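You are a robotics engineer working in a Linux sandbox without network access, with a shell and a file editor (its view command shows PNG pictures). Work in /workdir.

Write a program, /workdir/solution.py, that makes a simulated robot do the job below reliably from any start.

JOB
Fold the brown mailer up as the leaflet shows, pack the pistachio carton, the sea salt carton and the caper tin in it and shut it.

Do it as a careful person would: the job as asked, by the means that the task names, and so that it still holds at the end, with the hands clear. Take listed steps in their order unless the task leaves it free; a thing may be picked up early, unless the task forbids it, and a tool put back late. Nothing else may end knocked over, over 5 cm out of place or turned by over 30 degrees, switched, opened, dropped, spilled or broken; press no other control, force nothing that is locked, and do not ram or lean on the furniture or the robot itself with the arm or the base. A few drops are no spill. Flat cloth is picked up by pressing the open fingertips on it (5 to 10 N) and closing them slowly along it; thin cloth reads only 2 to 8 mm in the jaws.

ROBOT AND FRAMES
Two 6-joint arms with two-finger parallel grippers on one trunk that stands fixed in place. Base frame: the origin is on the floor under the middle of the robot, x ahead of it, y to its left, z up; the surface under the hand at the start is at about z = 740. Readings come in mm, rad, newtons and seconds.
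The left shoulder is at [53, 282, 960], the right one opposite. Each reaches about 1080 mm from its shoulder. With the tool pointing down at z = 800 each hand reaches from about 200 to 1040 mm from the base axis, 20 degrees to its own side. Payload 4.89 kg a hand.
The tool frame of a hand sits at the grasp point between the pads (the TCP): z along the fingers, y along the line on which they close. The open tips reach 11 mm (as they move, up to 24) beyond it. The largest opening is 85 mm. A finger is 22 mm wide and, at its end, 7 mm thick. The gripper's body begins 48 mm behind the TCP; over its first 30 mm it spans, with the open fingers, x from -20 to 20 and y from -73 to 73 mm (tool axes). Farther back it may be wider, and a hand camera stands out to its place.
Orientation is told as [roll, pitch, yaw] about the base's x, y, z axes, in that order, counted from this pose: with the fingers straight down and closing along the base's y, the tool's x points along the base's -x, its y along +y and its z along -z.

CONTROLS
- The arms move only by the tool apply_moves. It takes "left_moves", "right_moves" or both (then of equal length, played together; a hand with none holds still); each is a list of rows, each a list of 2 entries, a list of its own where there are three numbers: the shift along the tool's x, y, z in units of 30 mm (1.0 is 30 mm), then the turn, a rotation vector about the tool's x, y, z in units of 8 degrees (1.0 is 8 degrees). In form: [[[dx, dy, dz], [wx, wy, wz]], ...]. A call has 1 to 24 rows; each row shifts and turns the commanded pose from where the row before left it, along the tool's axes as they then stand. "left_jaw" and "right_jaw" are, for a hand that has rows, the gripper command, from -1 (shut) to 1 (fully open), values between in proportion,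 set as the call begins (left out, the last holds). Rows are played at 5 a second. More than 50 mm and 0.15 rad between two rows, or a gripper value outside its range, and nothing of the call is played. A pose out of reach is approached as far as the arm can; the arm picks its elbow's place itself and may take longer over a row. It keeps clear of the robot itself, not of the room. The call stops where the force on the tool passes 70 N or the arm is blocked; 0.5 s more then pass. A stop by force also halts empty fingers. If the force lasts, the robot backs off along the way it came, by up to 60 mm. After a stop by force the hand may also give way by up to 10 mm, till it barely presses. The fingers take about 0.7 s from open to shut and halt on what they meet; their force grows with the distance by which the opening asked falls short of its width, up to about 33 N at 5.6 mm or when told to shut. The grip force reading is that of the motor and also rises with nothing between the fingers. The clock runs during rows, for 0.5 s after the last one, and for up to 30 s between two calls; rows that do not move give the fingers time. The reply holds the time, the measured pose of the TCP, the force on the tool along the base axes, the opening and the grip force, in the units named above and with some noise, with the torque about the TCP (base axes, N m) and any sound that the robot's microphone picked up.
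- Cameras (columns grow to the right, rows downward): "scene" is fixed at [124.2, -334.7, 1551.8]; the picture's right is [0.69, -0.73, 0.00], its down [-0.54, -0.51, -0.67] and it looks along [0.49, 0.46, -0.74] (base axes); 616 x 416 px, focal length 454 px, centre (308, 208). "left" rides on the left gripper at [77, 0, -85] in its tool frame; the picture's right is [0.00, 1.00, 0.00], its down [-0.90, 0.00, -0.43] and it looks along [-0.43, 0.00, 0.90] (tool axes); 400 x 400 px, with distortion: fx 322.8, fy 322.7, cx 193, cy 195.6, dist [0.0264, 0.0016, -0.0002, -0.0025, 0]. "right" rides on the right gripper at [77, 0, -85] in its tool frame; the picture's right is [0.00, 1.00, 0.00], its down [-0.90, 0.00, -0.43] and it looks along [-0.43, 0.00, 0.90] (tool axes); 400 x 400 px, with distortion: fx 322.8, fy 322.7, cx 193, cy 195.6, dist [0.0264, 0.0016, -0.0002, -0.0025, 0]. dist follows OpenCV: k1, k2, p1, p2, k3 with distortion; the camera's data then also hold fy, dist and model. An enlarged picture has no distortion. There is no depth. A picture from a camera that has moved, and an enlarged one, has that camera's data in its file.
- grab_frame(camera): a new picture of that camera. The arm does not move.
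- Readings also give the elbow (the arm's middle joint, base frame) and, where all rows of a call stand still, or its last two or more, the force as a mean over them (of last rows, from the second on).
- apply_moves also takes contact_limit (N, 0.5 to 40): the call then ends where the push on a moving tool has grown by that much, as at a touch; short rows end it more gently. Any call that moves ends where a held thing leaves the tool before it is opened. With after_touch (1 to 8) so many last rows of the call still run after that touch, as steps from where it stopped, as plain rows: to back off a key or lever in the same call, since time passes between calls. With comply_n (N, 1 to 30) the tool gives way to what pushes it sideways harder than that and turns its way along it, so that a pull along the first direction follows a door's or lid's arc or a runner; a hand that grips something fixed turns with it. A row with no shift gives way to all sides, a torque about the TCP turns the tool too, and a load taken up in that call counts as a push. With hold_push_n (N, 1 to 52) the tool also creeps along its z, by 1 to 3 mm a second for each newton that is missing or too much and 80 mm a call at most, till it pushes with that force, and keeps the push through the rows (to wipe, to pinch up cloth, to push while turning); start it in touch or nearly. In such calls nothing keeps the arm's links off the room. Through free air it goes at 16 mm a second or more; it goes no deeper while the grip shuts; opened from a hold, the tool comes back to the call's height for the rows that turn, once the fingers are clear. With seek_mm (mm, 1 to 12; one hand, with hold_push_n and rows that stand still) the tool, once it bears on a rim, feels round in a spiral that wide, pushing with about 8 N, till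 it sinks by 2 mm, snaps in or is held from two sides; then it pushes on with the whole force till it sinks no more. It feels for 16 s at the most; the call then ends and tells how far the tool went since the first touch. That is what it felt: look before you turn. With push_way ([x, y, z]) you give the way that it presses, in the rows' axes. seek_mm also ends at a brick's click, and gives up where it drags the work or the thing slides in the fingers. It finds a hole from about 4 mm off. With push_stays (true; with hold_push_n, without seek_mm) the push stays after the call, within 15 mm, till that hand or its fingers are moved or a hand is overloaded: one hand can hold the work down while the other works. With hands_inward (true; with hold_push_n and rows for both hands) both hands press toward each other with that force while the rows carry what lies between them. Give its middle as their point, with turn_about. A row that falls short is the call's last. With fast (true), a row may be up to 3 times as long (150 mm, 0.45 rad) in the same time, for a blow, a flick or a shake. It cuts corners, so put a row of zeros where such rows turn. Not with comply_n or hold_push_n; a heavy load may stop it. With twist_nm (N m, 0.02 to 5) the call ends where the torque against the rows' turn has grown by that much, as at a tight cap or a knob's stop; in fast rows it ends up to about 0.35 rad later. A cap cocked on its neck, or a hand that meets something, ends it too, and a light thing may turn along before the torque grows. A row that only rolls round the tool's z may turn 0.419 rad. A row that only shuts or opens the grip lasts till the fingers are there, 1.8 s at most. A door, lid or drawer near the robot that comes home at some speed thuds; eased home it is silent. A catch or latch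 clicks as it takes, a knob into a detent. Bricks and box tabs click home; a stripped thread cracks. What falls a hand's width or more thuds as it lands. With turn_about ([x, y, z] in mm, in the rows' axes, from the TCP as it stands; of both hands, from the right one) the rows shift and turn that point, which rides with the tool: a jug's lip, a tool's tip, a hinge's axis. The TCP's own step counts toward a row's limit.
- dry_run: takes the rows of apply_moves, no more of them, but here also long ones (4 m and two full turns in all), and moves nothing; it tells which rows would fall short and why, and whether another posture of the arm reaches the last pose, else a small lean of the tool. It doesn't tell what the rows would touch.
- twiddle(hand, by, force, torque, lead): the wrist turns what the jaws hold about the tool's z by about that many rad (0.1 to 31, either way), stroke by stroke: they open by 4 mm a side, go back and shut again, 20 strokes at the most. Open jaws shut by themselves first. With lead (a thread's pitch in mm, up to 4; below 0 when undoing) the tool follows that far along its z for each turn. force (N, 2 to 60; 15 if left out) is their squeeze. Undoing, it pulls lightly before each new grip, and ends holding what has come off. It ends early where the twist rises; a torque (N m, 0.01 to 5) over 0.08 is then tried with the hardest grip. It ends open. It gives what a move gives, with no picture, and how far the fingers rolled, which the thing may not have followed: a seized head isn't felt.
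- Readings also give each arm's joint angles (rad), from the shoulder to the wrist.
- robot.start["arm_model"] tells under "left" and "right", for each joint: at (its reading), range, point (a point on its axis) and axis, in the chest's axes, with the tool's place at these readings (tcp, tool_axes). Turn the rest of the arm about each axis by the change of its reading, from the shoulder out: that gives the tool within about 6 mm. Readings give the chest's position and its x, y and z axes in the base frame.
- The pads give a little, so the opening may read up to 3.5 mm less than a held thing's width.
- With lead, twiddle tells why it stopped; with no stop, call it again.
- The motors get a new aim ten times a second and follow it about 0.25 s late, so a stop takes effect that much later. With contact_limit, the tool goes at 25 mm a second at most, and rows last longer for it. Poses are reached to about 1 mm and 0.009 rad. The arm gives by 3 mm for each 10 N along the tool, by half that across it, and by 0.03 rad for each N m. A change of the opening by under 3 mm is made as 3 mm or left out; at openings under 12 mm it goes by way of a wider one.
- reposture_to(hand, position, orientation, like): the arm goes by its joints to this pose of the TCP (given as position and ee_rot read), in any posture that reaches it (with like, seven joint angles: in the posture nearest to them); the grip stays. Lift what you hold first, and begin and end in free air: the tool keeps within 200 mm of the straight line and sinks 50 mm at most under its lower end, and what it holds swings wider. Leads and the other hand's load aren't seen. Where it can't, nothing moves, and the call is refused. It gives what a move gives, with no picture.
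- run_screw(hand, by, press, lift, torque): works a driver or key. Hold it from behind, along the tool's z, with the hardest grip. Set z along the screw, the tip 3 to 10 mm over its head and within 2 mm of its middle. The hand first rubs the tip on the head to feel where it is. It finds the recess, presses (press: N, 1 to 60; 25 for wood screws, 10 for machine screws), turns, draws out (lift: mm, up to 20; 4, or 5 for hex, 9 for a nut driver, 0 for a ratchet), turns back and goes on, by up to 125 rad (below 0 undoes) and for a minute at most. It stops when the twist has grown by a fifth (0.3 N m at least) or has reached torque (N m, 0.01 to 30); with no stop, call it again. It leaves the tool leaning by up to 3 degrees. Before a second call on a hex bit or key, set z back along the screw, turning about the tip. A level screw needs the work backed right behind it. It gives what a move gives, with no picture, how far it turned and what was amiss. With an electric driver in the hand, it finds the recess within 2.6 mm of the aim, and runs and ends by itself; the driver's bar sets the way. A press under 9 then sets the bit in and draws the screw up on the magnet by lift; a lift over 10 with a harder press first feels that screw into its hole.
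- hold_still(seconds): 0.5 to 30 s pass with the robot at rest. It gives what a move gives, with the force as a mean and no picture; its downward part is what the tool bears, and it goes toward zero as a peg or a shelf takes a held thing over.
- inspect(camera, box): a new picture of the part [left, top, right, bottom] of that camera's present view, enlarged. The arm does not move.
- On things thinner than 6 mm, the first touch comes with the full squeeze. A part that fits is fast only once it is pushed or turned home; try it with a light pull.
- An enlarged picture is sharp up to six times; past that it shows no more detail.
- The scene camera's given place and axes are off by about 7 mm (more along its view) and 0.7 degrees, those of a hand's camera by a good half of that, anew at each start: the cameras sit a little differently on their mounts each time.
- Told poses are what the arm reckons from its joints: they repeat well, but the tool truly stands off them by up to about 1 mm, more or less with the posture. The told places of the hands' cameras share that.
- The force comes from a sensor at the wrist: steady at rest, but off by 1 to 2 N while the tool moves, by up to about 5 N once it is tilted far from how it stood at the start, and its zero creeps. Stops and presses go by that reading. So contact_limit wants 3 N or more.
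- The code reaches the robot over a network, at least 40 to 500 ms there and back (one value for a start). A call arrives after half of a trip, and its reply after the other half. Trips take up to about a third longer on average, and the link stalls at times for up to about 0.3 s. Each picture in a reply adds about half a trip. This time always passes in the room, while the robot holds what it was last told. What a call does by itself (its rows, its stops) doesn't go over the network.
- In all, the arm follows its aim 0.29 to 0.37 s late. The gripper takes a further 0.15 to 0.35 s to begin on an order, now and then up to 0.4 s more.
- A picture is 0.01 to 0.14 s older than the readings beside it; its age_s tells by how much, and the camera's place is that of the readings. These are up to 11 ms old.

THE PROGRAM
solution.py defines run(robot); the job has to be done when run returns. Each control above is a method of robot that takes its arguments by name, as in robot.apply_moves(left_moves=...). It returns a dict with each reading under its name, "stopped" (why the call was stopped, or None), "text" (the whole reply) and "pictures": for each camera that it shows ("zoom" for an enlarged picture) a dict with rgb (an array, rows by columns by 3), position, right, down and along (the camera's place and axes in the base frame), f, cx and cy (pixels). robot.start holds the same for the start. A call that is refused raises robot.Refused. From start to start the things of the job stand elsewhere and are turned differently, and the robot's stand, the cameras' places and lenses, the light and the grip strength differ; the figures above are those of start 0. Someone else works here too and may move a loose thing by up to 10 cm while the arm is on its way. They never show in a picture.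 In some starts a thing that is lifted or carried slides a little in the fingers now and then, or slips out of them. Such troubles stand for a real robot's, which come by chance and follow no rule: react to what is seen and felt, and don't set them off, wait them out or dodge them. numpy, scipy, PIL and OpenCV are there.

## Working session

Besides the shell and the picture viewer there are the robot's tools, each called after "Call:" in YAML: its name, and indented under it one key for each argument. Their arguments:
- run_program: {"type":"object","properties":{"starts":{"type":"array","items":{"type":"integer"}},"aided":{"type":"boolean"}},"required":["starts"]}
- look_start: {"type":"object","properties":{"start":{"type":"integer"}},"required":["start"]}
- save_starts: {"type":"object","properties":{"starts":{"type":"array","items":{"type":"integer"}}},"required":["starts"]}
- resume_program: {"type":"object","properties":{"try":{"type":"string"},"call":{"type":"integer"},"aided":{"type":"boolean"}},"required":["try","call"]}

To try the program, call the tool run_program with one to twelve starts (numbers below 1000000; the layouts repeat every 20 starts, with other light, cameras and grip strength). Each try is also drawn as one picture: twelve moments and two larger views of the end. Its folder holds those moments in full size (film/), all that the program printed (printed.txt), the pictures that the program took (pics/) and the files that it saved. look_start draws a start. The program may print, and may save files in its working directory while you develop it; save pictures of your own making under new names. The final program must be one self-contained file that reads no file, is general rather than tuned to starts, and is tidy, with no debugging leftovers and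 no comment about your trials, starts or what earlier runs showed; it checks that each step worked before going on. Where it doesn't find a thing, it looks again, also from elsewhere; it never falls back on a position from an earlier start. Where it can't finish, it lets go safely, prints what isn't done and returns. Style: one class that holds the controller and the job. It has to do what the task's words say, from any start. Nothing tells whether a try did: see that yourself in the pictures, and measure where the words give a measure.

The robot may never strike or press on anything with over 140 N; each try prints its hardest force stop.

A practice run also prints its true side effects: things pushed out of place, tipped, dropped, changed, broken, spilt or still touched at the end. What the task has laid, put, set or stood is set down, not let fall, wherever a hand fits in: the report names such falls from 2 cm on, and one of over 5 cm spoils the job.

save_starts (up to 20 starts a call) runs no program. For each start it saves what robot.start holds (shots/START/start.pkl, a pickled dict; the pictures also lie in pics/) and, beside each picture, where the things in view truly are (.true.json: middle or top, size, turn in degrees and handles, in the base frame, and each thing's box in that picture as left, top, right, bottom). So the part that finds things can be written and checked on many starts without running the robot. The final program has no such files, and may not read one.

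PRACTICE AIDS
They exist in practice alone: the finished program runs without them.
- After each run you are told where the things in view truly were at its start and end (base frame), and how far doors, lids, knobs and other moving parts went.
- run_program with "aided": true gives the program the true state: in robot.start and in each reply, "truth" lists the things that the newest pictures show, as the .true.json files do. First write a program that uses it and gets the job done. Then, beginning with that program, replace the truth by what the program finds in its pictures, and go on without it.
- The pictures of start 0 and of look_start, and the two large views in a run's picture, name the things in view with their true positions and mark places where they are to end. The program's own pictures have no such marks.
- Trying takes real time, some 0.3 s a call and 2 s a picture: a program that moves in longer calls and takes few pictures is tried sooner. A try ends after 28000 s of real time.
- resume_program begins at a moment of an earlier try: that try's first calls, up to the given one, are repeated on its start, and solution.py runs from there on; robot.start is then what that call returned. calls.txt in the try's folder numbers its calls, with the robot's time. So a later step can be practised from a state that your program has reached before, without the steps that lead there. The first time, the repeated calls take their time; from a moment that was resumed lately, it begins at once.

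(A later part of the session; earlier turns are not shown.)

```bash
cd /workdir && cat dev/ctl.py
```

```text
class MailerPacker:
    def __init__(self, robot):
        self.robot = robot
        self.state = robot.start
        self.aim = {hand: self.measured(hand) for hand in HANDS}
        self.pinching = set()
        self.load = None
        self.parts = self.draw_up()
        self.white = {}
        self.mounts = {camera: np.zeros(6) for camera in (*HANDS, "scene")}
        self.mailer = dict.fromkeys([*self.parts["mailer"], *PLACE, "z"], 0.0)
        self.goods = {}
        self.rolled = set()
        self.clicks = 0
        self.retries = 0
        self.wary = True

    # ---------------------------------------------------------------- moving

    @staticmethod
    def place(values):
        return shift(values["x"], values["y"], TABLE + values["z"]) @ turn(z=values["yaw"])

    @property
    def frame(self):
        return self.place(self.mailer)

    def measured(self, hand):
        pose = shift(*self.state[hand + "_position"])
        pose[:3, :3] = Rotation.from_euler("xyz", self.state[hand + "_ee_rot"]).as_matrix()
        return pose @ turn(y=180)

    def force(self, hand):
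        """Force on the tool in the mailer's axes."""
        return np.array(self.state[hand + "_wrist_force"]) @ self.frame[:3, :3]

    @staticmethod
    def tip_reach(gap):
        """How far the fingertips stand out beyond the TCP."""
        return np.sqrt(57.15 ** 2 - (gap / 2 - 5.5) ** 2) - 32.9

    def pose(self, point, lean=(0, 0), spin=0, gap=0, yaw=0, at=(0, 0, 0), frame=None):
        """Tool pose that puts the middle of the fingertips (or the spot `at` from there) on `point`.

        The upright gripper closes along X with its camera toward -Y. It is spun about its own axis, then
        its top is leant toward `lean`, then it is yawed about the vertical.
        """
        frame = self.frame if frame is None else frame
        return (frame @ shift(*point) @ turn(z=yaw) @ turn(-lean[1], lean[0]) @ shift(*-np.array(at, float))
                @ shift(z=self.tip_reach(gap)) @ turn(z=spin + 90) @ turn(y=180))

    def touch(self, point, normal, lean=(0, 0), spin=0, frame=None):
        """Tool pose in which the shut fingertips bear on a face at `point`."""
        normal = np.array(normal, float)
        local = normal @ (turn(-lean[1], lean[0]) @ turn(z=spin))[:3, :3]
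        across, along = abs(local[0]), abs(local[1])
        clear = max(6 * across + 11 * along, 12.5 * across + 8 * along - 9 * local[2])
        return self.pose(point + clear * normal, lean, spin, frame=frame)

    def move(self, paths, gaps=None, speed=40, swing=7.5, pause=0, limit=None):
        """Leads the hands through their poses in step; a hand without any keeps its place and its push.

        `speed` and `swing` are the most that a row shifts and turns. With `limit`, the move ends at a touch
        of so many newtons, and then returns True.
        """
        paths = {hand: np.reshape(paths.get(hand, self.aim[hand]), (-1, 4, 4)) for hand in HANDS}
        rows, last = [], dict(self.aim)
        for i in range(max(map(len, paths.values()))):
            goal = {hand: path[min(i, len(path) - 1)] for hand, path in paths.items()}
            lengths = np.linalg.norm([step_between(last[hand], goal[hand]) for hand in HANDS], axis=2)
            shares = np.linspace(0, 1, int(np.max(lengths / (speed, swing))) + 2)[1:]
            rows += [dict(zip(HANDS, poses)) for poses in zip(*(between(last[hand], goal[hand], shares) for hand in HANDS))]
            last = goal
        rows += [last] * pause
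        jaws = {hand + "_jaw": gap / 42.5 - 1 for hand, gap in (gaps or {}).items()}
        while rows:
            batch, rows = rows[:24], rows[24:]
            why = self.play(batch, **jaws, **({"contact_limit": limit} if limit else {}))
            if why is None:
                jaws = {}
            elif "left the tool" in why and not self.load:  # A flap has slid off the fingers, as it is meant to.
                done = int(why.split("row")[1].split()[0]) if "row" in why else len(batch)
                self.move(batch[done - 1])
                rows = batch[done:] + rows
            elif limit and "left the tool" not in why and self.state["stopped"]:
                return True
            else:
                raise RuntimeError(why)
        return False

    def steps(self, hand, poses):
        """Rows for the controls that lead a hand through poses."""
        return [[(d / 30).tolist(), (w / 8).tolist()] for d, w in map(step_between, [self.aim[hand], *poses], poses)]

    def play(self, rows, **options):
        """Plays rows of poses; returns why they were cut short, if they were."""
        moves = {hand + "_moves": self.steps(hand, [row[hand] for row in rows]) for hand in HANDS}
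        self.state = self.robot.apply_moves(**moves, **options)
        self.clicks += self.state["text"].count("click")
        why = self.state["stopped"] or ("a pose is out of reach" if "out of reach" in self.state["text"] else None)
        for hand, aim in rows[-1].items():
            free = aim[2, 3] > TABLE + 90 and np.linalg.norm(self.force(hand)) < 4
            trust = 1 if why else 0.6 * free  # Rows are relative, so the reckoned pose would drift off the true one.
            self.aim[hand], = between(aim, self.measured(hand), [trust])
        return why

    def reaches(self, paths):
        moves = {hand + "_moves": self.steps(hand, poses) for hand, poses in paths.items()}
        return "fall short" not in self.robot.dry_run(**moves)["text"]

    def feel(self, goals):
        """Goes down to poses just under a surface; tells from the arms' give how far under it each is."""
        self.move({}, pause=1)
        unloaded = {hand: self.force(hand)[2] for hand in goals}
        self.move(goals, speed=3, pause=2)
        return {hand: np.clip(0.38 * (self.force(hand)[2] - unloaded[hand]), 0, 5) for hand in goals}

    def wait(self, seconds):
        self.state = self.robot.hold_still(seconds=seconds)

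    @staticmethod
    def raised(pose, height):
        return shift(z=max(0, TABLE + height - pose[2, 3])) @ pose

    def travel(self, goals, gaps=None, height=0):
        """Goes across at the hand's present height, or at `height` if that is more, and down to the goals."""
        paths = {}
        for hand, goal in goals.items():
            level = max(height, self.aim[hand][2, 3] - TABLE)
            paths[hand] = [self.raised(self.aim[hand], level), self.raised(goal, level), goal]
        self.move(paths, gaps)

    def pinch(self, hand, gap=0):
        self.pinching.add(hand)
        self.move({}, {hand: gap}, pause=3)

    def pinch_card(self, hand):
        self.pinch(hand)
        if self.state[hand + "_finger_gap"] > 12:
            raise RuntimeError("the fingers met more than card")

    def let_go(self, hand, gap):
        self.pinching.discard(hand)
        self.move({}, {hand: min(gap, 85)}, pause=2)

    def withdraw(self):
        """Sets down or lets go of what is held, backs the fingers out and lifts them above the lid."""
        if self.load:
            with suppress(RuntimeError):
                self.move({self.load: shift(z=TABLE + 15 - self.aim[self.load][2, 3]) @ self.aim[self.load]}, speed=3, limit=4)
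            self.load = None
        for hand in sorted(self.pinching):
            with suppress(RuntimeError):
                self.let_go(hand, self.state[hand + "_finger_gap"] + 22)
        low = [hand for hand in HANDS if self.aim[hand][2, 3] < TABLE + 290]
        if low:
            with suppress(RuntimeError):
                self.move({hand: self.aim[hand] @ shift(z=-45) for hand in low}, speed=20)
        with suppress(RuntimeError):
            self.move({hand: self.raised(self.aim[hand], 305) for hand in HANDS})
```

```bash
cd /workdir && cat dev/see.py
```

```text
    # ---------------------------------------------------------------- seeing

    @staticmethod
    def trace(corners, thickness):
        """Spots along a convex outline, each with three more: along the rim, outward, and on the upper face."""
        corners = np.c_[corners, np.zeros(len(corners))]
        spots = []
        for a, b in zip(corners, np.roll(corners, -1, 0)):
            length = np.linalg.norm(b - a)
            outward = np.cross((b - a) / length, (0, 0, 1))
            outward *= np.sign(outward @ (a - corners.mean(0)))
            offsets = np.array([(0, 0, 0), (b - a) / length, outward, (0, 0, thickness / 2)])
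            shares = np.linspace(0.01, 0.99, int(length / 6) + 2)
            spots += [a + (b - a) * share + offsets for share in shares]
        return np.array(spots)

    def draw_up(self):
        """Parts of each thing, as name: (parent, point on the crease or height of a root, axis of the crease, rim)."""
        blank = {}
        for name, (parent, y, half) in MIDDLE_PANELS.items():
            rim = self.trace(half + [(-x, y) for x, y in half[::-1]], CARD)
            blank[name] = (parent, np.array((0, y)) if parent else CARD / 2, np.array((np.sign(y), 0)), rim)
        for (hand, side), (name, (parent, x, corners)) in product(SIDE.items(), SIDE_PANELS.items()):
            parent = parent if parent in MIDDLE_PANELS else f"{hand} {parent}"
            rim = self.trace(np.array(corners) * (side, 1), CARD)
            blank[f"{hand} {name}"] = (parent, np.array((side * x, 0)), np.array((0, -side)), rim)
        parts = {"mailer": blank}
        for name, ((x, y, z), _, _) in GOODS.items():
            if x == y:  # Only the tin's label keeps its colour; the metal mirrors what is around it.
                around = np.arange(0, 360, 15)
                level, rim = z, self.trace(np.c_[cos(around), sin(around)] * (x / 2 - 2), 0)
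            else:
                level, rim = z / 2, self.trace(np.array([(x, -y), (x, y), (-x, y), (-x, -y)]) / 2, z)
            parts[name] = {name: (None, level, None, rim)}
        return parts

    def rims(self, thing, values):
        """The rims of a thing's parts in the base frame."""
        poses = {}
        for name, (parent, crease, axis, rim) in self.parts[thing].items():
            if parent is None:
                poses[name] = self.place(values) @ shift(z=crease)
            else:
                poses[name] = poses[parent] @ shift(*crease) @ turn(*axis * values[name]) @ shift(*-crease)
        return [carry(poses[name], part[3]) for name, part in self.parts[thing].items()]

    @staticmethod
    def project(view, points, mount=None):
        """Columns, rows and depths of points; `mount` tells how the camera sits off its given place."""
        mount = view["mount"] if mount is None else mount
        local = carry(np.linalg.inv(view["pose"] @ shift(*mount[:3]) @ turn(*mount[3:])), points)
        return view["centre"] + view["focal"] * local[..., :2] / np.maximum(local[..., 2:], 10), local[..., 2]

    def cover(self, view, solids, scale=1):
        """Mask of what convex solids cover in a picture."""
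        mask = np.zeros(view["seen"][::scale, ::scale].shape, np.uint8)
        pixels, depth = self.project(view, np.concatenate(solids))
        pixels, cuts = np.rint(pixels * 16 / scale).astype(np.int32), np.cumsum([len(solid) for solid in solids])
        for spots, ahead in zip(np.split(pixels, cuts), np.split(depth > 10, cuts)):
            if ahead.any():
                cv2.fillConvexPoly(mask, cv2.convexHull(spots[ahead]), 1, shift=4)
        return mask

    def silhouette(self, view, rims, scale=1):
        return self.cover(view, [np.r_[rim[:, 3], 2 * rim[:, 0] - rim[:, 3]] for rim in rims], scale)

    def gripper_solids(self, hand, whole):
        gap = self.state[hand + "_finger_gap"]
        tip, inner = self.tip_reach(gap), gap / 2 - 4
        boxes = [((-60, 48), (-48, 48), (-45, -330)), ((40, 102), (-20, 20), (-80, -130))] if whole else []
        for way in (-1, 1):
            boxes += [((-16, 16), (way * inner, way * (inner + 21)), (tip + 5, tip - 40)),
                      ((-22, 22), (way * inner, way * 78), (tip - 35, -90))]
        return [carry(self.measured(hand), list(product(*box))) for box in boxes]

    def view(self, camera, picture=None):
        """A picture with its camera, the pixels that count, and how much each looks like each thing (0 to 1)."""
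        picture = picture or self.robot.grab_frame(camera=camera)["pictures"][camera]
        focal, centre = (picture["f"], picture.get("fy", picture["f"])), (picture["cx"], picture["cy"])
        lens = np.array([(focal[0], 0, centre[0]), (0, focal[1], centre[1]), (0, 0, 1)])
        rgb = cv2.undistort(np.asarray(picture["rgb"], np.float32), lens, np.array(picture.get("dist", np.zeros(5))))
        light = np.log(cv2.GaussianBlur(rgb, (0, 0), 0.7) + 4)
        red, yellow = light[..., 0] - light[..., 1], light[..., 1] - light[..., 2]
        pale = (rgb[..., 1] > 110) & (abs(yellow - 0.04) < 0.12) & (abs(red) < 0.15)
        if camera not in self.white and pale.mean() > 0.1:
            self.white[camera] = np.median(red[pale]), np.median(yellow[pale])
        white = self.white.get(camera, (0.03, 0.06))
        red, yellow = red - white[0], yellow - white[1]
        looks = {"pistachio carton": np.minimum(-red / 0.22, yellow / 0.25),
                 "sea salt carton": np.minimum(-yellow / 0.36, 1 - red / 0.2),
                 "caper tin": np.minimum((yellow - 1.5 * np.maximum(red, 0)) / 0.6, 1 + red / 0.15)}
        looks = {name: np.clip(look, 0, 1) for name, look in looks.items()}
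        looks["mailer"] = np.where(np.max(list(looks.values()), 0) > 0.5, 0.5, np.clip(yellow / 0.22, -0.3, 4))
        pose = np.eye(4)
        pose[:3] = np.column_stack([picture[key] for key in ("right", "down", "along", "position")])
        view = {"camera": camera, "pose": pose, "mount": self.mounts[camera], "focal": np.array(focal),
                "centre": np.array(centre), "looks": looks, "seen": rgb.max(2) > 18}
        rows, columns = np.indices(red.shape)
        rays = np.dstack([(columns - centre[0]) / focal[0], (rows - centre[1]) / focal[1], np.ones(red.shape)]) @ pose[:3, :3].T
        view["ground"] = pose[:2, 3] + rays[..., :2] * (pose[2, 3] - TABLE) / np.maximum(-rays[..., 2:], 1e-3)
        hands = [solid for hand in HANDS for solid in self.gripper_solids(hand, hand != camera)]
        on_table = np.all((view["ground"] > TABLE_AREA[0]) & (view["ground"] < TABLE_AREA[1]), 2)
        view["seen"] &= on_table & (self.cover(view, hands) == 0)
        view["seen"] = np.pad(view["seen"][4:-4, 4:-4], 4)
        return view

    def overlap(self, thing, views, values, scale=4):
        """How much more of the thing's colour than of others its silhouette covers."""
        rims, total = self.rims(thing, values), 0
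        for view in views:
            votes = (np.clip(view["looks"][thing][::scale, ::scale], 0.2, 0.9) - 0.55) * view["seen"][::scale, ::scale]
            total += np.sum(votes * self.silhouette(view, rims, scale))
        return total * scale ** 2

    def climb(self, thing, views, values, steps):
        """Shifts and turns a thing by ever smaller steps while its overlap grows; returns overlap and values."""
        best = self.overlap(thing, views, values)
        for step in steps:
            before = -np.inf
            while best > before:
                before = best
                for key, way in product(PLACE, (-1, 1)):
                    trial = {**values, key: values[key] + way * step * (0.4 if key == "yaw" else 1)}
                    score = self.overlap(thing, views, trial)
                    if score > best:
                        best, values = score, trial
        return best, values

    def match_edges(self, thing, view, rims, reach):
        """Seeks the thing's edge across its silhouette: which spots, their normals, the edge's offset along these."""
        pixels, depth = self.project(view, np.concatenate(rims))
        spot, along, outward, upward = (pixels[:, i] - (i > 0) * pixels[:, 0] for i in range(4))
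        normal = along[:, ::-1] * (1, -1) / np.maximum(np.linalg.norm(along, axis=1, keepdims=True), 1e-9)
        normal *= np.sign(np.sum(normal * outward, 1, keepdims=True))
        spot = spot + upward * np.sign(np.sum(normal * upward, 1, keepdims=True))

        def across(picture, offsets):
            where = (spot[:, None] + normal[:, None] * np.reshape(offsets, (-1, 1))).astype(np.float32)
            return cv2.remap(picture.astype(np.float32), where, None, cv2.INTER_LINEAR)

        free = across(self.silhouette(view, rims), (2.5, 4, 6)).max(1) < 0.3
        shown = free & (across(view["seen"], (-5, 0, 5)).min(1) > 0.99) & (depth[:, 0] > 40)
        offsets = np.arange(-reach, reach + 0.1, 0.25)
        look = view["looks"][thing]
        drop = sum(across(look, offsets - d) - across(look, offsets + d) for d in (1, 2, 3)) / 3
        peak = np.argmax(np.tanh(1.5 * drop) + 0.3 * drop - 0.01 * abs(offsets), 1)
        found = (drop[np.arange(len(peak)), peak] > 0.4) & (abs(offsets[peak]) < reach)
        return shown, shown & found, normal, np.sum(normal * spot, 1) + offsets[peak]

    def refine(self, thing, views, values, slack, calibrate=False):
        """Fits the values named in `slack` (with how far each may be off) to the edges in the pictures.

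        Returns them and the share of the silhouette along which an edge was found.
        """
        cameras = sorted({view["camera"] for view in views}) if calibrate else []
        spread = np.r_[list(slack.values()), (3, 3, 3, 0.4, 0.4, 0.4) * len(cameras)]

        def unpack(offsets):
            offsets = offsets * spread
            mounts = dict(zip(cameras, offsets[len(slack):].reshape(-1, 6)))
            return {**values, **{key: values[key] + offset for key, offset in zip(slack, offsets)}}, mounts

        def misses(offsets, matches):
            trial, mounts = unpack(offsets)
            spots, errors = np.concatenate(self.rims(thing, trial)), [2 * offsets]
            for view, (_, used, normal, edge) in zip(views, matches):
                pixels = self.project(view, spots[used][:, ::3], mounts.get(view["camera"]))[0]
                middle, face = np.sum(pixels * normal[used, None], 2).T
                errors.append(middle + abs(face - middle) - edge[used])
            return np.concatenate(errors)

        offsets, fitted = np.zeros(len(spread)), values
        for reach in (12, 7, 4, 3):
            matches = [self.match_edges(thing, view, self.rims(thing, fitted), reach) for view in views]
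            offsets = least_squares(misses, offsets, args=(matches,), loss="cauchy", f_scale=reach / 4, max_nfev=12).x
            fitted, mounts = unpack(offsets)
            for camera, mount in mounts.items():
                self.mounts[camera][:] = mount
        shown, used = np.sum([self.match_edges(thing, view, self.rims(thing, fitted), 3)[:2] for view in views], (0, 2))
        return fitted, used / max(shown, 25)

    def search(self, thing, views, values):
        """Tries the thing, at all headings, wherever its colour shows; returns the best place."""
        spots = np.concatenate([view["ground"][view["seen"] & (view["looks"][thing] > 0.7)] for view in views])
        if len(spots) < 20:
            return values
        seeds = [{**values, "x": x, "y": y, "yaw": yaw} for yaw in range(0, 360, 30)
                 for x, y in [np.median(spots, 0), *spots[len(spots) // 16::len(spots) // 8]]]
        seeds.sort(key=lambda seed: -self.overlap(thing, views, seed))
        seeds = [values, *{seed["yaw"]: seed for seed in seeds[::-1]}.values()]
        rough = sorted((self.climb(thing, views, seed, (30, 15)) for seed in seeds), key=lambda pair: -pair[0])
        return max((self.climb(thing, views, seed, (8, 4)) for _, seed in rough[:4]), key=lambda pair: pair[0])[1]
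```

```bash
cd /workdir && sed -n 1,300p dev/act.py
```

```text
    def lookout(self, x, y, spin=90, height=325):
        """Pictures from both hands, held high on either side of a spot."""
        frame = shift(np.clip(x, 450, 590), np.clip(y, -100, 370), TABLE) @ turn(z=-90)
        goals = {hand: self.pose((side * 140, 0, height), spin=side * spin, gap=85, frame=frame) for hand, side in SIDE.items()}
        with suppress(RuntimeError):
            self.move(goals, dict.fromkeys(HANDS, 85), pause=1)
        return [self.view(hand) for hand in HANDS]

    def find_blank(self):
        """Finds the flat blank, and from several views of it how the hands' cameras truly sit."""
        self.mailer = self.search("mailer", [self.view(*item) for item in self.robot.start["pictures"].items()], self.mailer)
        for spot in (carry(self.frame, (0, 40, 0))[:2], (500, 250), (500, -50)):
            views = self.lookout(*spot)
            self.mailer = self.search("mailer", views, self.mailer)
            x, y, _ = carry(self.frame, (0, 30, 0))
            views += self.lookout(x, y, 90, 170) + self.lookout(x - 40, y, 0, 260)
            self.mailer, share = self.refine("mailer", views, self.mailer, {"x": 20, "y": 20, "yaw": 10}, calibrate=True)
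            if share > 0.8:
                return
        raise RuntimeError("the flat mailer was not found")

    def survey(self, worked=()):
        """Measures from above where the mailer lies and how it is folded; `worked` creases may be far off."""
        slack = {name: 3 + 0.06 * abs(self.mailer[name]) for name in self.parts["mailer"]
                 if not name.endswith(("floor", "wall top", "inner wall"))}
        slack.update(x=15, y=15, yaw=8)

        def folded(name, angle):
            """A side that has been rolled springs back about equally in all three of its creases."""
            hand = name.split()[0]
            rolled = name.endswith("outer wall") and hand in self.rolled
            return dict.fromkeys([name] + [f"{hand} wall top", f"{hand} inner wall"] * rolled, angle)

        def fit(values):
            for name in worked:
                trials = [{**values, **folded(name, angle)} for angle in (values[name], *range(-30, 121, 6))]
                values = max(trials, key=lambda trial: self.overlap("mailer", views, trial, 2)
                             - abs(trial[name] - self.mailer[name]))
            return self.refine("mailer", views, values, slack)

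        for ahead, aside in ((10, 0), (-50, -70), (60, 70)):
            views = self.lookout(self.mailer["x"] + ahead, self.mailer["y"] + aside)
            values, share = fit(self.mailer)
            if share < 0.8:
                values, share = max((values, share), fit(self.search("mailer", views, self.mailer)), key=lambda pair: pair[1])
            if share > 0.6:
                self.mailer = values
                return views
        raise RuntimeError("the mailer was lost from sight")

    def glance(self):
        """Makes sure, from where the hands are, that the mailer has not been moved."""
        views = [self.view(hand) for hand in HANDS]
        values, share = self.refine("mailer", views, self.mailer, {"x": 5, "y": 5, "yaw": 3})
        if self.wary and (share < 0.5 or self.distance(values, self.mailer) > 4):
            raise RuntimeError("the mailer is no longer where it was")

    @staticmethod
    def distance(a, b):
        """How far apart two places are, a degree counting as 2 mm."""
        return np.linalg.norm((a["x"] - b["x"], a["y"] - b["y"], 2 * wrap(a["yaw"] - b["yaw"])))

    def approach(self, goals, gaps, height=95):
        """Comes down to poses at the mailer, with a last look from `height`."""
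        self.travel({hand: self.raised(goal, height) for hand, goal in goals.items()}, gaps)
        self.glance()
        self.move(goals, speed=25)

    # ---------------------------------------------------------------- shifting the mailer

    def ways_to(self, station):
        """Ways of the flat blank toward a station; it is turned in the free strip between robot and leaflet."""
        swing = wrap(station["yaw"] - self.mailer["yaw"])
        for lane in (355, 325, 295):
            way = []
            for yaw in self.mailer["yaw"] + np.linspace(0, swing, int(abs(swing) / 6) + 1):
                x, y = np.concatenate(self.rims("mailer", {**self.mailer, "x": 0, "y": 0, "yaw": yaw}))[:, 0, :2].T
                way.append(shift(max(675 - x.max(), 190 - x.min(), 378), lane - y.mean(), TABLE) @ turn(z=yaw))
            if abs(swing) < 15:
                way = [self.place(station)]
            yield between(self.frame, way[0], np.linspace(0, 1, 8)) + way[1:]

    def sliding(self, spots, way, z):
        """Poses of the shut fingers at two spots of the blank along its way, with the cameras turned apart."""
        middle = heading(way[len(way) // 2])
        return {hand: [self.pose((*spot, z), spin=bearing - middle, frame=frame) for frame in way]
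                for hand, spot, bearing in zip(HANDS, spots, (-160, -10))}

    def plan_slide(self, station):
        """Spots for the fingers, and as much of a way to the station as the arms can follow them on."""
        spots = [(side * x, y) for side in (-1, 1) for x, y in ((210, 0), (125, 95), (125, -95), (105, 200), (30, 280))]
        pairs = np.array([pair for pair in product(spots + [(0, -95)], repeat=2) if np.hypot(*np.subtract(*pair)) > 240])
        plans = []
        for rank, way in enumerate(self.ways_to(station)):
            left, right = np.array([(pairs @ frame[:2, :2].T + frame[:2, 3]) @ (1, 1j) for frame in way]).T
            bearing = np.angle(left - right, deg=True)
            rooms = np.min([2 * (70 - abs(wrap(bearing - 95))), left.real - 250, right.real - 250,
                            abs(left - ARM_BASE) - 330, abs(right - ARM_BASE) - 320,
                            290 - abs(abs(right - ARM_BASE.conjugate()) - 610)], 0)
            for pair, room in zip(pairs, np.minimum.accumulate(rooms, 1)):
                scores = (np.minimum(room, 30 + room / 20) + 3 * np.arange(len(way)))[7:23] - 4 * rank
                plans.append((scores.max(), pair, way[:8 + scores.argmax()]))
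        for _, pair, way in sorted(plans, key=lambda plan: -plan[0])[:12]:
            above, down = self.sliding(pair, way, 150), self.sliding(pair, way, 0)
            if self.reaches({hand: above[hand][:1] + down[hand] for hand in HANDS}):
                return pair, way
        raise RuntimeError("the blank is out of reach")

    def slide_blank(self, station):
        """Slides the flat blank under two fingers."""
        spots, way = self.plan_slide(station)

        def start(z):
            return {hand: poses[0] for hand, poses in self.sliding(spots, way, z).items()}

        self.move(start(150), dict.fromkeys(HANDS, 0))
        self.approach(start(CARD + 5), {})
        self.move(start(CARD - 6), speed=4)
        if self.move(self.sliding(spots, way, CARD - 6), limit=30):
            raise RuntimeError("the blank sticks")
        self.mailer.update(zip(PLACE, (*way[-1][:2, 3], heading(way[-1]))))

    def slide_box(self, station):
        """Takes the mailer by its front wall and slides it to a station."""
        def grip(frame, z):
            return self.pose((35, -64, z), spin=90, frame=frame)

        self.approach({"right": grip(self.frame, 38), "left": self.aside("left")}, {"right": 45}, 125)
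        self.pinch_card("right")
        self.move({"right": [grip(frame, 38) for frame in between(self.frame, self.place(station), np.linspace(0.1, 1, 10))]})
        self.mailer.update(station)
        self.let_go("right", 45)

    def aside(self, hand):
        """A pose from which an idle hand watches the mailer."""
        frame = shift(max(self.mailer["x"], 480), self.mailer["y"], TABLE) @ turn(z=-90)
        return self.pose((SIDE[hand] * 240, -10, 300), (SIDE[hand] * 15, 0), SIDE[hand] * 90, 85, frame=frame)

    # ---------------------------------------------------------------- folding the box

    def hover(self, x, y, lean=(0, 0), spin=0):
        return self.touch((x, y, CARD + 4), (0, 0, 1), lean, spin)

    def pin(self, hand, newtons):
        """Presses the card down with fingers that hover 4 mm over it."""
        self.move({hand: shift(z=-4 - 0.4 * newtons) @ self.aim[hand]}, speed=5)

    def pry_start(self, frame, reach, gap, spin):
        return self.pose((0, -reach - 20, 8), (0, 0), spin, gap, frame=frame)

    def pry(self, hand, frame, hinge, length, angle, gap, spin, push, lean=38):
        """Gets both fingers under a flap that opens toward -Y of `frame` and stands at `angle`.

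        If it lies flat, one finger lifts its edge by friction, and the other, still on the table, takes it over.
        """
        half, edge, lift = gap / 2 + 3, -hinge - length * cos(angle), 10
        push += (0, 1.2, -0.8, 2.4)[self.retries % 4]

        def finger(which, y, z, roll, yaw):
            return self.pose((which * half, y, z), (roll, 0), spin, gap, yaw, (which * half, 11, 0), frame)

        def under(height, depth, tilt, roll, yaw, more):
            point = (-half, -hinge - np.sqrt(length ** 2 - height ** 2) + more, height)
            return self.pose(point, (roll, -tilt), spin, gap, yaw, (-half, 11, depth), frame)

        if length * sin(angle) < 16:
            roll, inset = -np.degrees((lift - 1) / (2 * half)), edge + push + lift ** 2 / (2 * length)
            self.move({hand: finger(1, edge - 7, 3, 1.5, 4)})
            top = self.feel({hand: finger(1, edge - 7, -2, 1.5, 4)})[hand] - 2
            self.move({hand: finger(1, edge + push, top - 1.2, 1.5, 4)}, speed=4, pause=1)
            self.move({hand: [finger(1, inset, top + lift, roll, 4), finger(1, inset, top + lift, roll, 0),
                              finger(-1, inset, top + 1, roll, -4)]}, speed=3, swing=2)
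            self.move({hand: [under(14, 9, 12, roll * 0.6, -4, push), under(23, 10, 28, 0, -3, push * 0.7)]}, speed=6, swing=4)
        else:
            self.move({hand: [under(20, 20, lean, 0, 0, -35), under(20, 20, lean, 0, 0, -10)]}, speed=10)
        self.move({hand: under(32, 15, lean, 0, 0, 0)}, speed=6, swing=4)

    def wall_push(self, frame, hinge, angle, radius, lean, gap, spin):
        """Pose in which both fingertips bear on the outside of a wall that opens toward -Y of `frame`."""
        point = (0, -hinge - radius * cos(angle) - CARD / 2 * sin(angle),
                 radius * sin(angle) + CARD / 2 * (1 - cos(angle)))
        return self.pose(point, (0, -lean), spin, gap, at=(0, 11, 0), frame=frame)

    def overfold(self, hand, frame, spin, start, leans):
        """Presses a wall far over and holds it there, so that it springs back to upright."""
        def push(angle):
            radius, lean = np.interp(angle, (130, 155), (53, 51)), np.interp(angle, (95, 150), leans)
            return self.wall_push(frame, 64, angle, radius, lean, 85, spin)

        self.move({hand: [push(a) for a in np.r_[start:141:10, 145:161:3]]})
        self.wait(25)
        self.move({hand: [push(a) for a in range(145, 64, -10)]})

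    def fold_front_wall(self):
        frame = self.frame
        self.approach({"right": self.pry_start(frame, 132.3, 85, 0), "left": self.hover(20, 35, (0, 25))},
                      {"right": 85, "left": 0})
        self.pin("left", 45)
        self.pry("right", frame, 64, 68.3, self.mailer["front wall"], 85, 0, 4.0)
        self.overfold("right", frame, 0, 40, (38, 25))

    def fold_back_wall(self):
        """Lifts wall and lid together by the far edge, then goes down behind them to fold the wall's crease."""
        frame = self.frame @ turn(z=180)
        self.approach({"left": self.pry_start(frame, 318.5, 85, 180), "right": self.hover(160, 0, (35, -15))},
                      {"left": 85, "right": 0})
        self.pin("right", 35)
        self.pry("left", frame, 64, 254.5, self.mailer["back wall"], 85, 180, 2.0, 35)
        way = [self.pose((0, -64 - 254 * cos(a), 254 * sin(a)), (0, -35), 180, 85, at=(0, 11, 18), frame=frame)
               for a in range(10, 56, 3)]
        way += [self.wall_push(frame, 64, a, 232, np.interp(a, (70, 100), (35, 55)), 85, 180) for a in range(60, 105, 4)]
        self.move({"left": way})
        self.move({"left": [self.wall_push(frame, 64, 95, radius, 55, 85, 180) for radius in (232, 53)]}, speed=20)
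        self.overfold("left", frame, 180, 100, (55, 18))
        self.move({"left": [self.wall_push(frame, 64, 70, 80, 55, 85, 180), self.wall_push(frame, 64, 74, 290, 35, 85, 180)]})

    def fold_ears(self, hand):
        """Sweeps both ears of a side far in, so that they spring back to square."""
        side, other = SIDE[hand], OTHER[hand]

        def push(end, angle):
            z = np.interp(angle, (10, 80, 160), (13, 20, 15))
            point = np.array([side * (99.9 + 47 * cos(angle)), end * (64.6 - 47 * sin(angle)), z])
            normal = np.array([side * sin(angle), end * cos(angle), 0])
            marks = (-50, 0, 45, 90, 160)
            outward = (48, 48, 46, 35, 15) if end > 0 else (24, 20, 28, 36, 16)
            behind = (-3, 7, -3, -15, -22) if end > 0 else (2, 13, 9, 2, -12)
            lean = (side * np.interp(angle, marks, outward), end * np.interp(angle, marks, behind))
            return self.touch(point + normal * CARD / 2, normal, lean)

        self.approach({other: self.pose((-side * 195, 0, CARD + 4), spin=-side * 90, gap=85),
                       hand: self.pose((side * 220, -20, 110), (side * 35, 0))}, {other: 85, hand: 0})
        self.pin(other, 40)
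        for end in (1, -1):
            beside = [self.pose((side * 190, end * y, 35), (side * (46 if end > 0 else 24), -end * 4)) for y in (30, 130)]
            self.move({hand: beside + [push(end, a) for a in range(-60, 166, 15)]})
            self.move({hand: [push(end, a) for a in range(150, 59, -15)] + [self.pose((side * 170, 0, 60), (side * 35, 0))]})

    def raise_side(self, hand):
        side, other = SIDE[hand], OTHER[hand]
        frame = self.frame @ turn(z=side * 90)
        self.approach({hand: self.pry_start(frame, 248, 62, 0), other: self.hover(0, -12, (-side * 15, 0), -side * 90)},
                      {hand: 62, other: 0}, 115)
        self.pin(other, 40)
        self.pry(hand, frame, 103.3, 144.7, self.mailer[hand + " outer wall"], 62, 0, 2.5)
        way = [self.pose((0, -103.3 - 144.7 * cos(a), 144.7 * sin(a)), (0, -38), 0, 62, at=(0, 11, 20), frame=frame)
               for a in range(20, 51, 6)]
        way += [self.wall_push(frame, 103.3, a, np.interp(a, (56, 86), (120, 58)), 38, 62, 0) for a in range(56, 93, 6)]
        self.move({hand: way})
        self.move({hand: way[:-9:-1] + [self.pose((0, -260, 60), (0, -38), 0, 62, frame=frame)]})

    def roll_side(self, hand):
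        """One finger rolls the inner wall over the ears while the other backs the outer wall; then the tabs go home."""
        side, other = SIDE[hand], OTHER[hand]

        def finger(which, x, z, lean, gap=50):
            return self.pose((side * x, -10, z), (side * lean, 0), gap=gap, at=(side * which * gap / 2, 0, 0))

        def squeeze(z, lean):
            return finger(1, 104.6 - 37 * min(sin(lean), 0), z, lean, self.state[hand + "_finger_gap"])

        if hand in self.rolled:
            way = [finger(1, 215, 35, 50)] + [finger(1, 106 + 60 * cos(a), 60 * sin(a), lean) for a, lean in
                                              ((25, 50), (40, 50), (55, 48), (68, 42), (80, 32), (90, 20))]
        else:
            way = [finger(-1, 255, 65, 50)] + [finger(-1, 103.3 + 120 * cos(a) + 5 * sin(a), 120 * sin(a), 50) for a in range(36, 91, 9)]
            way += [finger(1, *mark) for mark in ((122, 82, 50), (107, 76, 50), (106, 70, 35), (106, 62, 15))]
        self.approach({hand: way[0], other: self.hover(-side * 10, -4, (-side * 30, 0), -side * 90)}, {hand: 50, other: 0}, 115)
        self.pin(other, 35)
        self.rolled.add(hand)
        if self.move({hand: way + [finger(1, 106, 50, 3), finger(1, 106, 30, 0)]}, limit=30):
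            raise RuntimeError("the inner wall jams")
        self.pinching.add(hand)
        for gap, z in ((36, 20), (26, 14)):
            self.move({hand: finger(1, 104.6, z, 0, gap)}, {hand: gap}, pause=1)
        self.move({hand: squeeze(13, -5)})
        for _ in range(6):  # Rocking lifts the inner wall, whose tabs rub over the floor, by the finger's friction.
            self.move({hand: squeeze(17, 6)}, {hand: 0}, swing=2, pause=1)
            if self.state[hand + "_finger_gap"] < 12:
                break
            self.move({hand: squeeze(14, -5)}, swing=3)
        for z in (23, 23, 11, 3, -2):
            self.move({hand: squeeze(z, 0)}, speed=3, swing=2, pause=1)
            if self.clicks >= 2:
                break
        self.move({hand: squeeze(self.measured(hand)[2, 3] - TABLE - 26, 0)}, speed=4)
        self.let_go(hand, 30)
        self.move({hand: [self.pose((side * 100, -10, 55), gap=30), self.pose((side * 118, -25, 110), gap=30)]}, speed=15)

    def press_side(self, hand):
        """Presses on a rolled wall till its tabs click home."""
        def over(z):
            return self.pose((SIDE[hand] * 99, -5, z), (0, -8))

        before = self.clicks
        self.approach({hand: over(84), OTHER[hand]: self.aside(OTHER[hand])}, {hand: 0}, 150)
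        for z in (62, 57, 52):
            self.move({hand: over(z)}, speed=3, pause=2)
            if self.clicks > before:
                break
```

```bash
cd /workdir && sed -n 300,586p dev/act.py
```

```text
                break
        self.move({hand: over(84)}, speed=10)

    # ---------------------------------------------------------------- packing

    def spot_good(self, name, views, z=None):
        """Seeks a good in pictures, first where it was last seen; tells whether it was found."""
        slack = {"x": 15, "y": 15, "yaw": 15, **({"z": 5} if z is None else {})}
        last = {**self.goods.get(name, dict.fromkeys(PLACE, 0.0)), "z": BOARD / 2 if z is None else z}
        values, share = self.refine(name, views, last, slack)
        if share < 0.75:
            values, share = self.refine(name, views, self.search(name, views, last), slack)
        if share > 0.6:
            self.goods[name] = values
        return share > 0.6

    def find_good(self, name):
        """Looks for a good from one place after another; returns the picture that showed it."""
        spots = [(500, -190), (640, -250), (440, -290), (470, 0), (620, -50)]
        if name in self.goods:
            spots.insert(0, (np.clip(self.goods[name]["x"] - 30, 450, 640), np.clip(self.goods[name]["y"], -290, 50)))
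        for x, y in spots:
            self.move({"left": self.aside("left"),
                       "right": self.pose((0, 0, 310), (0, 12), gap=85, frame=shift(x, y, TABLE) @ turn(z=-90))},
                      {"right": 85}, pause=1)
            view = self.view("right")
            if self.spot_good(name, [view]):
                return view
        raise RuntimeError(f"the {name} was not found")

    def in_box(self, name):
        """Where a good lies in the mailer's frame."""
        return np.linalg.solve(self.frame, self.place(self.goods[name]))

    def plan_grip(self, name):
        """The hand, heading and lean with which a good can be reached."""
        (across, along, _), _, leans = GOODS[name]
        good = self.goods[name]
        yaws = range(0, 360, 30) if across == along else (good["yaw"], good["yaw"] + 180)
        for hand, lean, yaw in product(HANDS[::-1], leans, sorted(yaws, key=lambda yaw: abs(wrap(yaw + 90)))):
            grip = self.grip(name, self.place({**good, "yaw": yaw}), lean)
            if hand == "left":
                self.move({"right": self.pose((0, 0, 320), frame=shift(640, -480, TABLE) @ turn(z=-90))})
            if self.reaches({hand: [self.raised(grip, 320), shift(z=100) @ grip, shift(-4, 4 * -SIDE[hand]) @ grip]}):
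                return hand, yaw, lean
        raise RuntimeError(f"the {name} is out of reach")

    def grip(self, name, place, lean):
        return self.pose((0, 0, 3.5 + 11 * sin(lean)), (0, -lean), gap=GOODS[name][0][0], frame=place)

    def pick(self, name):
        """Grips a good and lifts it; returns the good's pose in the tool's frame."""
        across, along, _ = GOODS[name][0]
        self.find_good(name)
        for _ in range(4):
            before, (hand, yaw, lean) = self.goods[name], self.plan_grip(name)
            self.travel({hand: shift(z=60) @ self.grip(name, self.place({**before, "yaw": yaw}), lean)}, {hand: 85})
            if not self.spot_good(name, [self.view(hand)]):
                raise RuntimeError(f"the {name} is no longer where it was")
            good = self.goods[name]
            good["yaw"] = yaw + (0 if across == along else wrap(good["yaw"] - yaw, 180))
            if self.distance(good, {**before, "yaw": yaw}) < 15:
                break
        good["z"] = BOARD if good["z"] > BOARD / 2 else 0.0
        grip = self.grip(name, self.place(good), lean)
        self.move({hand: shift(z=25) @ grip}, {hand: min(across + 24, 85)}, speed=15)
        if self.move({hand: grip}, speed=3, limit=5):
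            if self.aim[hand][2, 3] > grip[2, 3] + 7:
                raise RuntimeError(f"the fingers met something at the {name}")
            self.move({hand: shift(z=2) @ self.aim[hand]})
        self.pinch(hand, across - 4)
        self.load = hand
        held = np.linalg.solve(self.aim[hand], self.place(good))
        self.move({hand: shift(z=32) @ self.aim[hand]}, speed=12)
        return held

    def pack(self, name):
        (across, _, _), spot, _ = GOODS[name]
        held = self.pick(name)
        hand = self.load

        def holding(x, y, z):
            return self.frame @ shift(spot[0] + x, spot[1] + y, CARD + z) @ np.linalg.inv(held)

        beside = [holding(240, -70, 38), holding(240, -70, 90)]
        self.move({hand: beside + [holding(0, -45, 90), holding(0, 0, 80)]}, speed=30)
        self.glance()
        hanging = self.measured(hand) @ held
        self.goods[name] = dict(zip(PLACE, (*hanging[:2, 3], heading(hanging))), z=hanging[2, 3] - TABLE)
        values, share = self.refine(name, [self.view(hand)], self.goods[name], {"x": 5, "y": 5})
        if share > 0.5:
            held = np.linalg.solve(self.measured(hand), self.place(values))
        if not self.move({hand: [holding(0, 0, 75), holding(0, 0, 26)]}, speed=5, limit=5):
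            self.move({hand: holding(0, 0, -2)}, speed=2, limit=4)
        if (self.aim[hand] @ held)[2, 3] > TABLE + 35:
            raise RuntimeError(f"the {name} does not go in")
        self.load = None
        self.let_go(hand, across + 6)
        self.move({hand: shift(z=30) @ self.aim[hand]}, speed=12)
        self.move({hand: [holding(0, 0, 70), holding(0, -50, 100)]}, speed=20)

    def shove(self, name):
        """Pushes a good on to the left wall, where the open gripper cannot set it; the left hand backs the wall."""
        def brace(x, z):
            return self.pose((x, 0, z), (-50, 0), -90, 85, at=(11, 0, 0))

        lying, half = self.in_box(name), np.array(GOODS[name][0][:2]) / 2
        start, y = lying[0, 3] + abs(lying[0, :2]) @ half + 18, np.clip(lying[1, 3], -15, 15)
        push = [self.pose((x, y, z), (0, -10)) for x, z in ((start, 30), (start, 12), (-27, 12), (-10, 12), (-10, 75))]
        self.approach({"left": brace(-180, 100), "right": self.pose((10, -45, 100), (0, -10))}, {"left": 85, "right": 0})
        self.move({"left": [brace(-125, 58), brace(-107, 58)], "right": [shift(z=45) @ push[0], push[0]]}, speed=15)
        self.move({"right": push[1:3]}, speed=4, limit=8)
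        self.move({"right": push[3:] + [self.pose((10, -45, 100), (0, -10))], "left": [brace(-125, 58), brace(-180, 100)]}, speed=15)

    # ---------------------------------------------------------------- shutting

    def fold_wing(self, hand):
        """Sweeps a wing in with one finger, then squeezes it against the lid with both."""
        side, other = SIDE[hand], OTHER[hand]

        def hold(z):
            return self.pose((-side * 0.36 * (z - 45), -65.5, z), (-side * 20, 0), -side * 90)

        def push(angle, gap, radius=45):
            point = (side * (91.8 + radius * cos(angle) + 9 * sin(angle)),
                     68 - radius * sin(angle) + gap / 2 + np.interp(angle, (0, 135), (10, -2)), 120)
            return self.pose(point, (side * 50, 0), side * 90, gap)

        self.approach({other: hold(95), hand: push(30, 0, 120)}, {other: 36, hand: 0})
        self.move({other: hold(45)}, speed=20)
        self.pinch_card(other)
        self.move({hand: [push(-10, 0, 100), push(-25, 0)]})
        self.move({hand: [push(a, 0) for a in range(-15, 61, 15)]}, speed=8)
        self.move({hand: push(40, 0)})
        self.move({hand: push(30, 64)}, {hand: 64}, speed=10)
        self.move({hand: [push(a, 64) for a in range(45, 136, 15)]}, speed=8)
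        self.move({}, {hand: 12}, pause=5 + 15 * min(self.retries, 1))
        self.let_go(hand, 64)
        self.move({hand: [push(a, 64) for a in (120, 100, 80, 60)] + [push(40, 64, 110)]}, speed=15)
        self.let_go(other, 36)

    @staticmethod
    def tuck(angle, fold):
        """Frame on the tuck flap's crease, z along the flap and y toward its outside, with the lid at `angle`."""
        return shift(0, 66.4, 69.3) @ turn(x=angle) @ shift(z=124.5) @ turn(x=fold)

    def backing(self):
        """The way of the left fingers to the outside of the back wall."""
        return [self.touch(point, (0, 1, 0), (-55, 14)) for point in ((-220, 95, 110), (-25, 95, 45), (-25, 68, 45))]

    def back_up(self, right, gap):
        """Sets the left fingers behind the back wall, and the right hand at a pose."""
        way = self.backing()
        self.approach({"left": way[0], "right": right}, {"left": 0, "right": gap})
        self.move({"left": way[1]})
        self.move({"left": way[2]}, speed=8)

    def fold_tuck(self):
        def grip(fold, out=0):
            frame = self.frame @ self.tuck(-2, fold)
            return self.pose((-25, 0, 38), (25, 0), 90, frame=frame) @ shift(z=-out)

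        start = np.clip(self.mailer["tuck flap"], 0, 30)
        self.back_up(grip(start, 70), 60)
        self.move({"right": grip(start)})
        self.pinch_card("right")
        self.move({"right": [grip(a) for a in np.linspace(start, 80 + 5 * min(self.retries, 2), 17)]})
        self.move({"right": [grip(a) for a in range(75, 34, -5)]})
        self.let_go("right", 62)
        self.move({"right": grip(35, 60), "left": self.backing()[::-1]})

    def shut(self):
        """Leads the tuck flap, between open fingers, in behind the front wall, and presses the lid down."""
        def straddle(angle, fold, radius, lean):
            point = carry(self.tuck(angle, fold), (-25, CARD / 2, radius))
            corner = np.interp(angle + fold - lean, (70, 110), (7, 0))
            return self.pose(point, (12, -lean), 90, 62, at=(11, -31 - corner, 0))

        self.back_up(straddle(-2, 15, 75, 0), 62)
        unloaded = self.force("right")
        marks = [(0, 25, 50, 0), (4, 55, 50, 0), (9, 85, 50, 0), (20, 94, 50, 0), (30, 102, 50, 0), (45, 110, 48, 5),
                 (58, 112, 42, 11), (69, 108, 32, 7)]
        for a, b in zip(marks, marks[1:]):
            touched = self.move({"right": [straddle(*mark) for mark in np.linspace(a, b, 5)]}, speed=5, limit=14)
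            if touched or np.linalg.norm(self.force("right") - unloaded) > 18:
                raise RuntimeError("the lid jams")
        for y, z, lean in ((-56, 78, 2), (-60, 78, -5), (-61, 77, -8), (-61, 76, -10), (-61, 75, -13)):
            press = self.pose((-25, y, z), (12, -lean), 90, 62, at=(11, -31, 0))
            if self.move({"right": press}, speed=3, swing=1.5, pause=1, limit=30):
                break
        self.move({"right": self.raised(self.aim["right"], 160)}, speed=15)
        self.move({"left": self.backing()[::-1]})

    # ---------------------------------------------------------------- the job

    def attempt(self, action, *arguments, creases=None):
        """Does an action, clears the hands and looks at the result; `creases` tells the angles it should leave."""
        creases, finished = creases or {}, True
        try:
            action(*arguments)
            self.mailer.update(creases)
        except (RuntimeError, self.robot.Refused) as why:
            print(f"Broke off {action.__name__.replace('_', ' ')}: {why}")
            finished = False
        self.withdraw()
        believed = self.mailer
        views = self.survey(creases)
        self.wary = finished or self.distance(believed, self.mailer) > 3
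        return views

    def bring(self, station):
        """Sees to it that the mailer lies at a station."""
        station = dict(zip(PLACE, station), z=0.0)
        for _ in range(8):
            if self.distance(self.mailer, station) < 14:
                return
            self.attempt(self.slide_box if self.mailer["front wall"] > 70 else self.slide_blank, station)
        raise RuntimeError("the mailer could not be moved into place")

    def fold(self, station, creases, leeway, action, *arguments):
        """Repeats an action until its creases stay folded to within `leeway` of their angles."""
        for self.retries in range(6):
            self.bring(station)
            self.attempt(action, *arguments, creases=creases)
            if all(self.mailer[name] > angle - leeway for name, angle in creases.items()):
                return
        raise RuntimeError(f"the {' and '.join(creases)} would not stay folded")

    def lock_side(self, hand):
        """Rolls a side over, and presses on it if need be, until both of its tabs have clicked."""
        wall, presses, self.clicks = f"{hand} outer wall", 0, 0
        for self.retries in range(7):
            standing = self.mailer[wall] > 80
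            if standing and (self.clicks >= 2 or presses == 2):
                return
            presses += standing
            self.bring(SIDE_STATION)
            self.attempt(self.press_side if standing else self.roll_side, hand, creases={wall: 90})
        raise RuntimeError(f"the {hand} wall would not lock")

    def fold_box(self):
        self.find_blank()
        self.fold(WALL_STATION, {"front wall": 89}, 7, self.fold_front_wall)
        self.fold(WALL_STATION, {"back wall": 89}, 7, self.fold_back_wall)
        for hand in HANDS[::-1]:
            self.fold(SIDE_STATION, {f"{hand} back ear": 85, f"{hand} front ear": 85}, 25, self.fold_ears, hand)
        for hand in HANDS:
            self.fold(SIDE_STATION, {f"{hand} outer wall": 44}, 12, self.raise_side, hand)
        for hand in HANDS[::-1]:
            self.lock_side(hand)

    def packed(self, name, views):
        return self.spot_good(name, views, CARD) and np.all(abs(self.in_box(name)[:2, 3]) < (80, 50))

    def pack_goods(self):
        for name in GOODS:
            for _ in range(6):
                self.bring(LID_STATION)
                if self.packed(name, self.attempt(self.pack, name)):
                    break
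            else:
                raise RuntimeError(f"the {name} could not be put in")
            for _ in range(3 if name == "pistachio carton" else 0):
                if self.packed(name, self.attempt(self.shove, name)) and self.in_box(name)[0, 3] < -54:
                    break

    def close_lid(self):
        for hand in HANDS[::-1]:
            self.fold(LID_STATION, {f"{hand} lid wing": 93}, 10, self.fold_wing, hand)
        self.fold(LID_STATION, {"tuck flap": 35}, 15, self.fold_tuck)
        self.fold(LID_STATION, {"lid": 90, "tuck flap": 90}, 8, self.shut)

    def work(self):
        stages = {"folding the box": self.fold_box, "packing the goods": self.pack_goods, "shutting the lid": self.close_lid}
        for done, stage in enumerate(stages.values()):
            try:
                stage()
            except (RuntimeError, self.robot.Refused) as why:
                with suppress(self.robot.Refused):
                    self.withdraw()
                print(f"Not done: {', '.join(list(stages)[done:])} ({why}).")
                return
        print("The mailer is folded, packed and shut.")


def run(robot):
    MailerPacker(robot).work()
```

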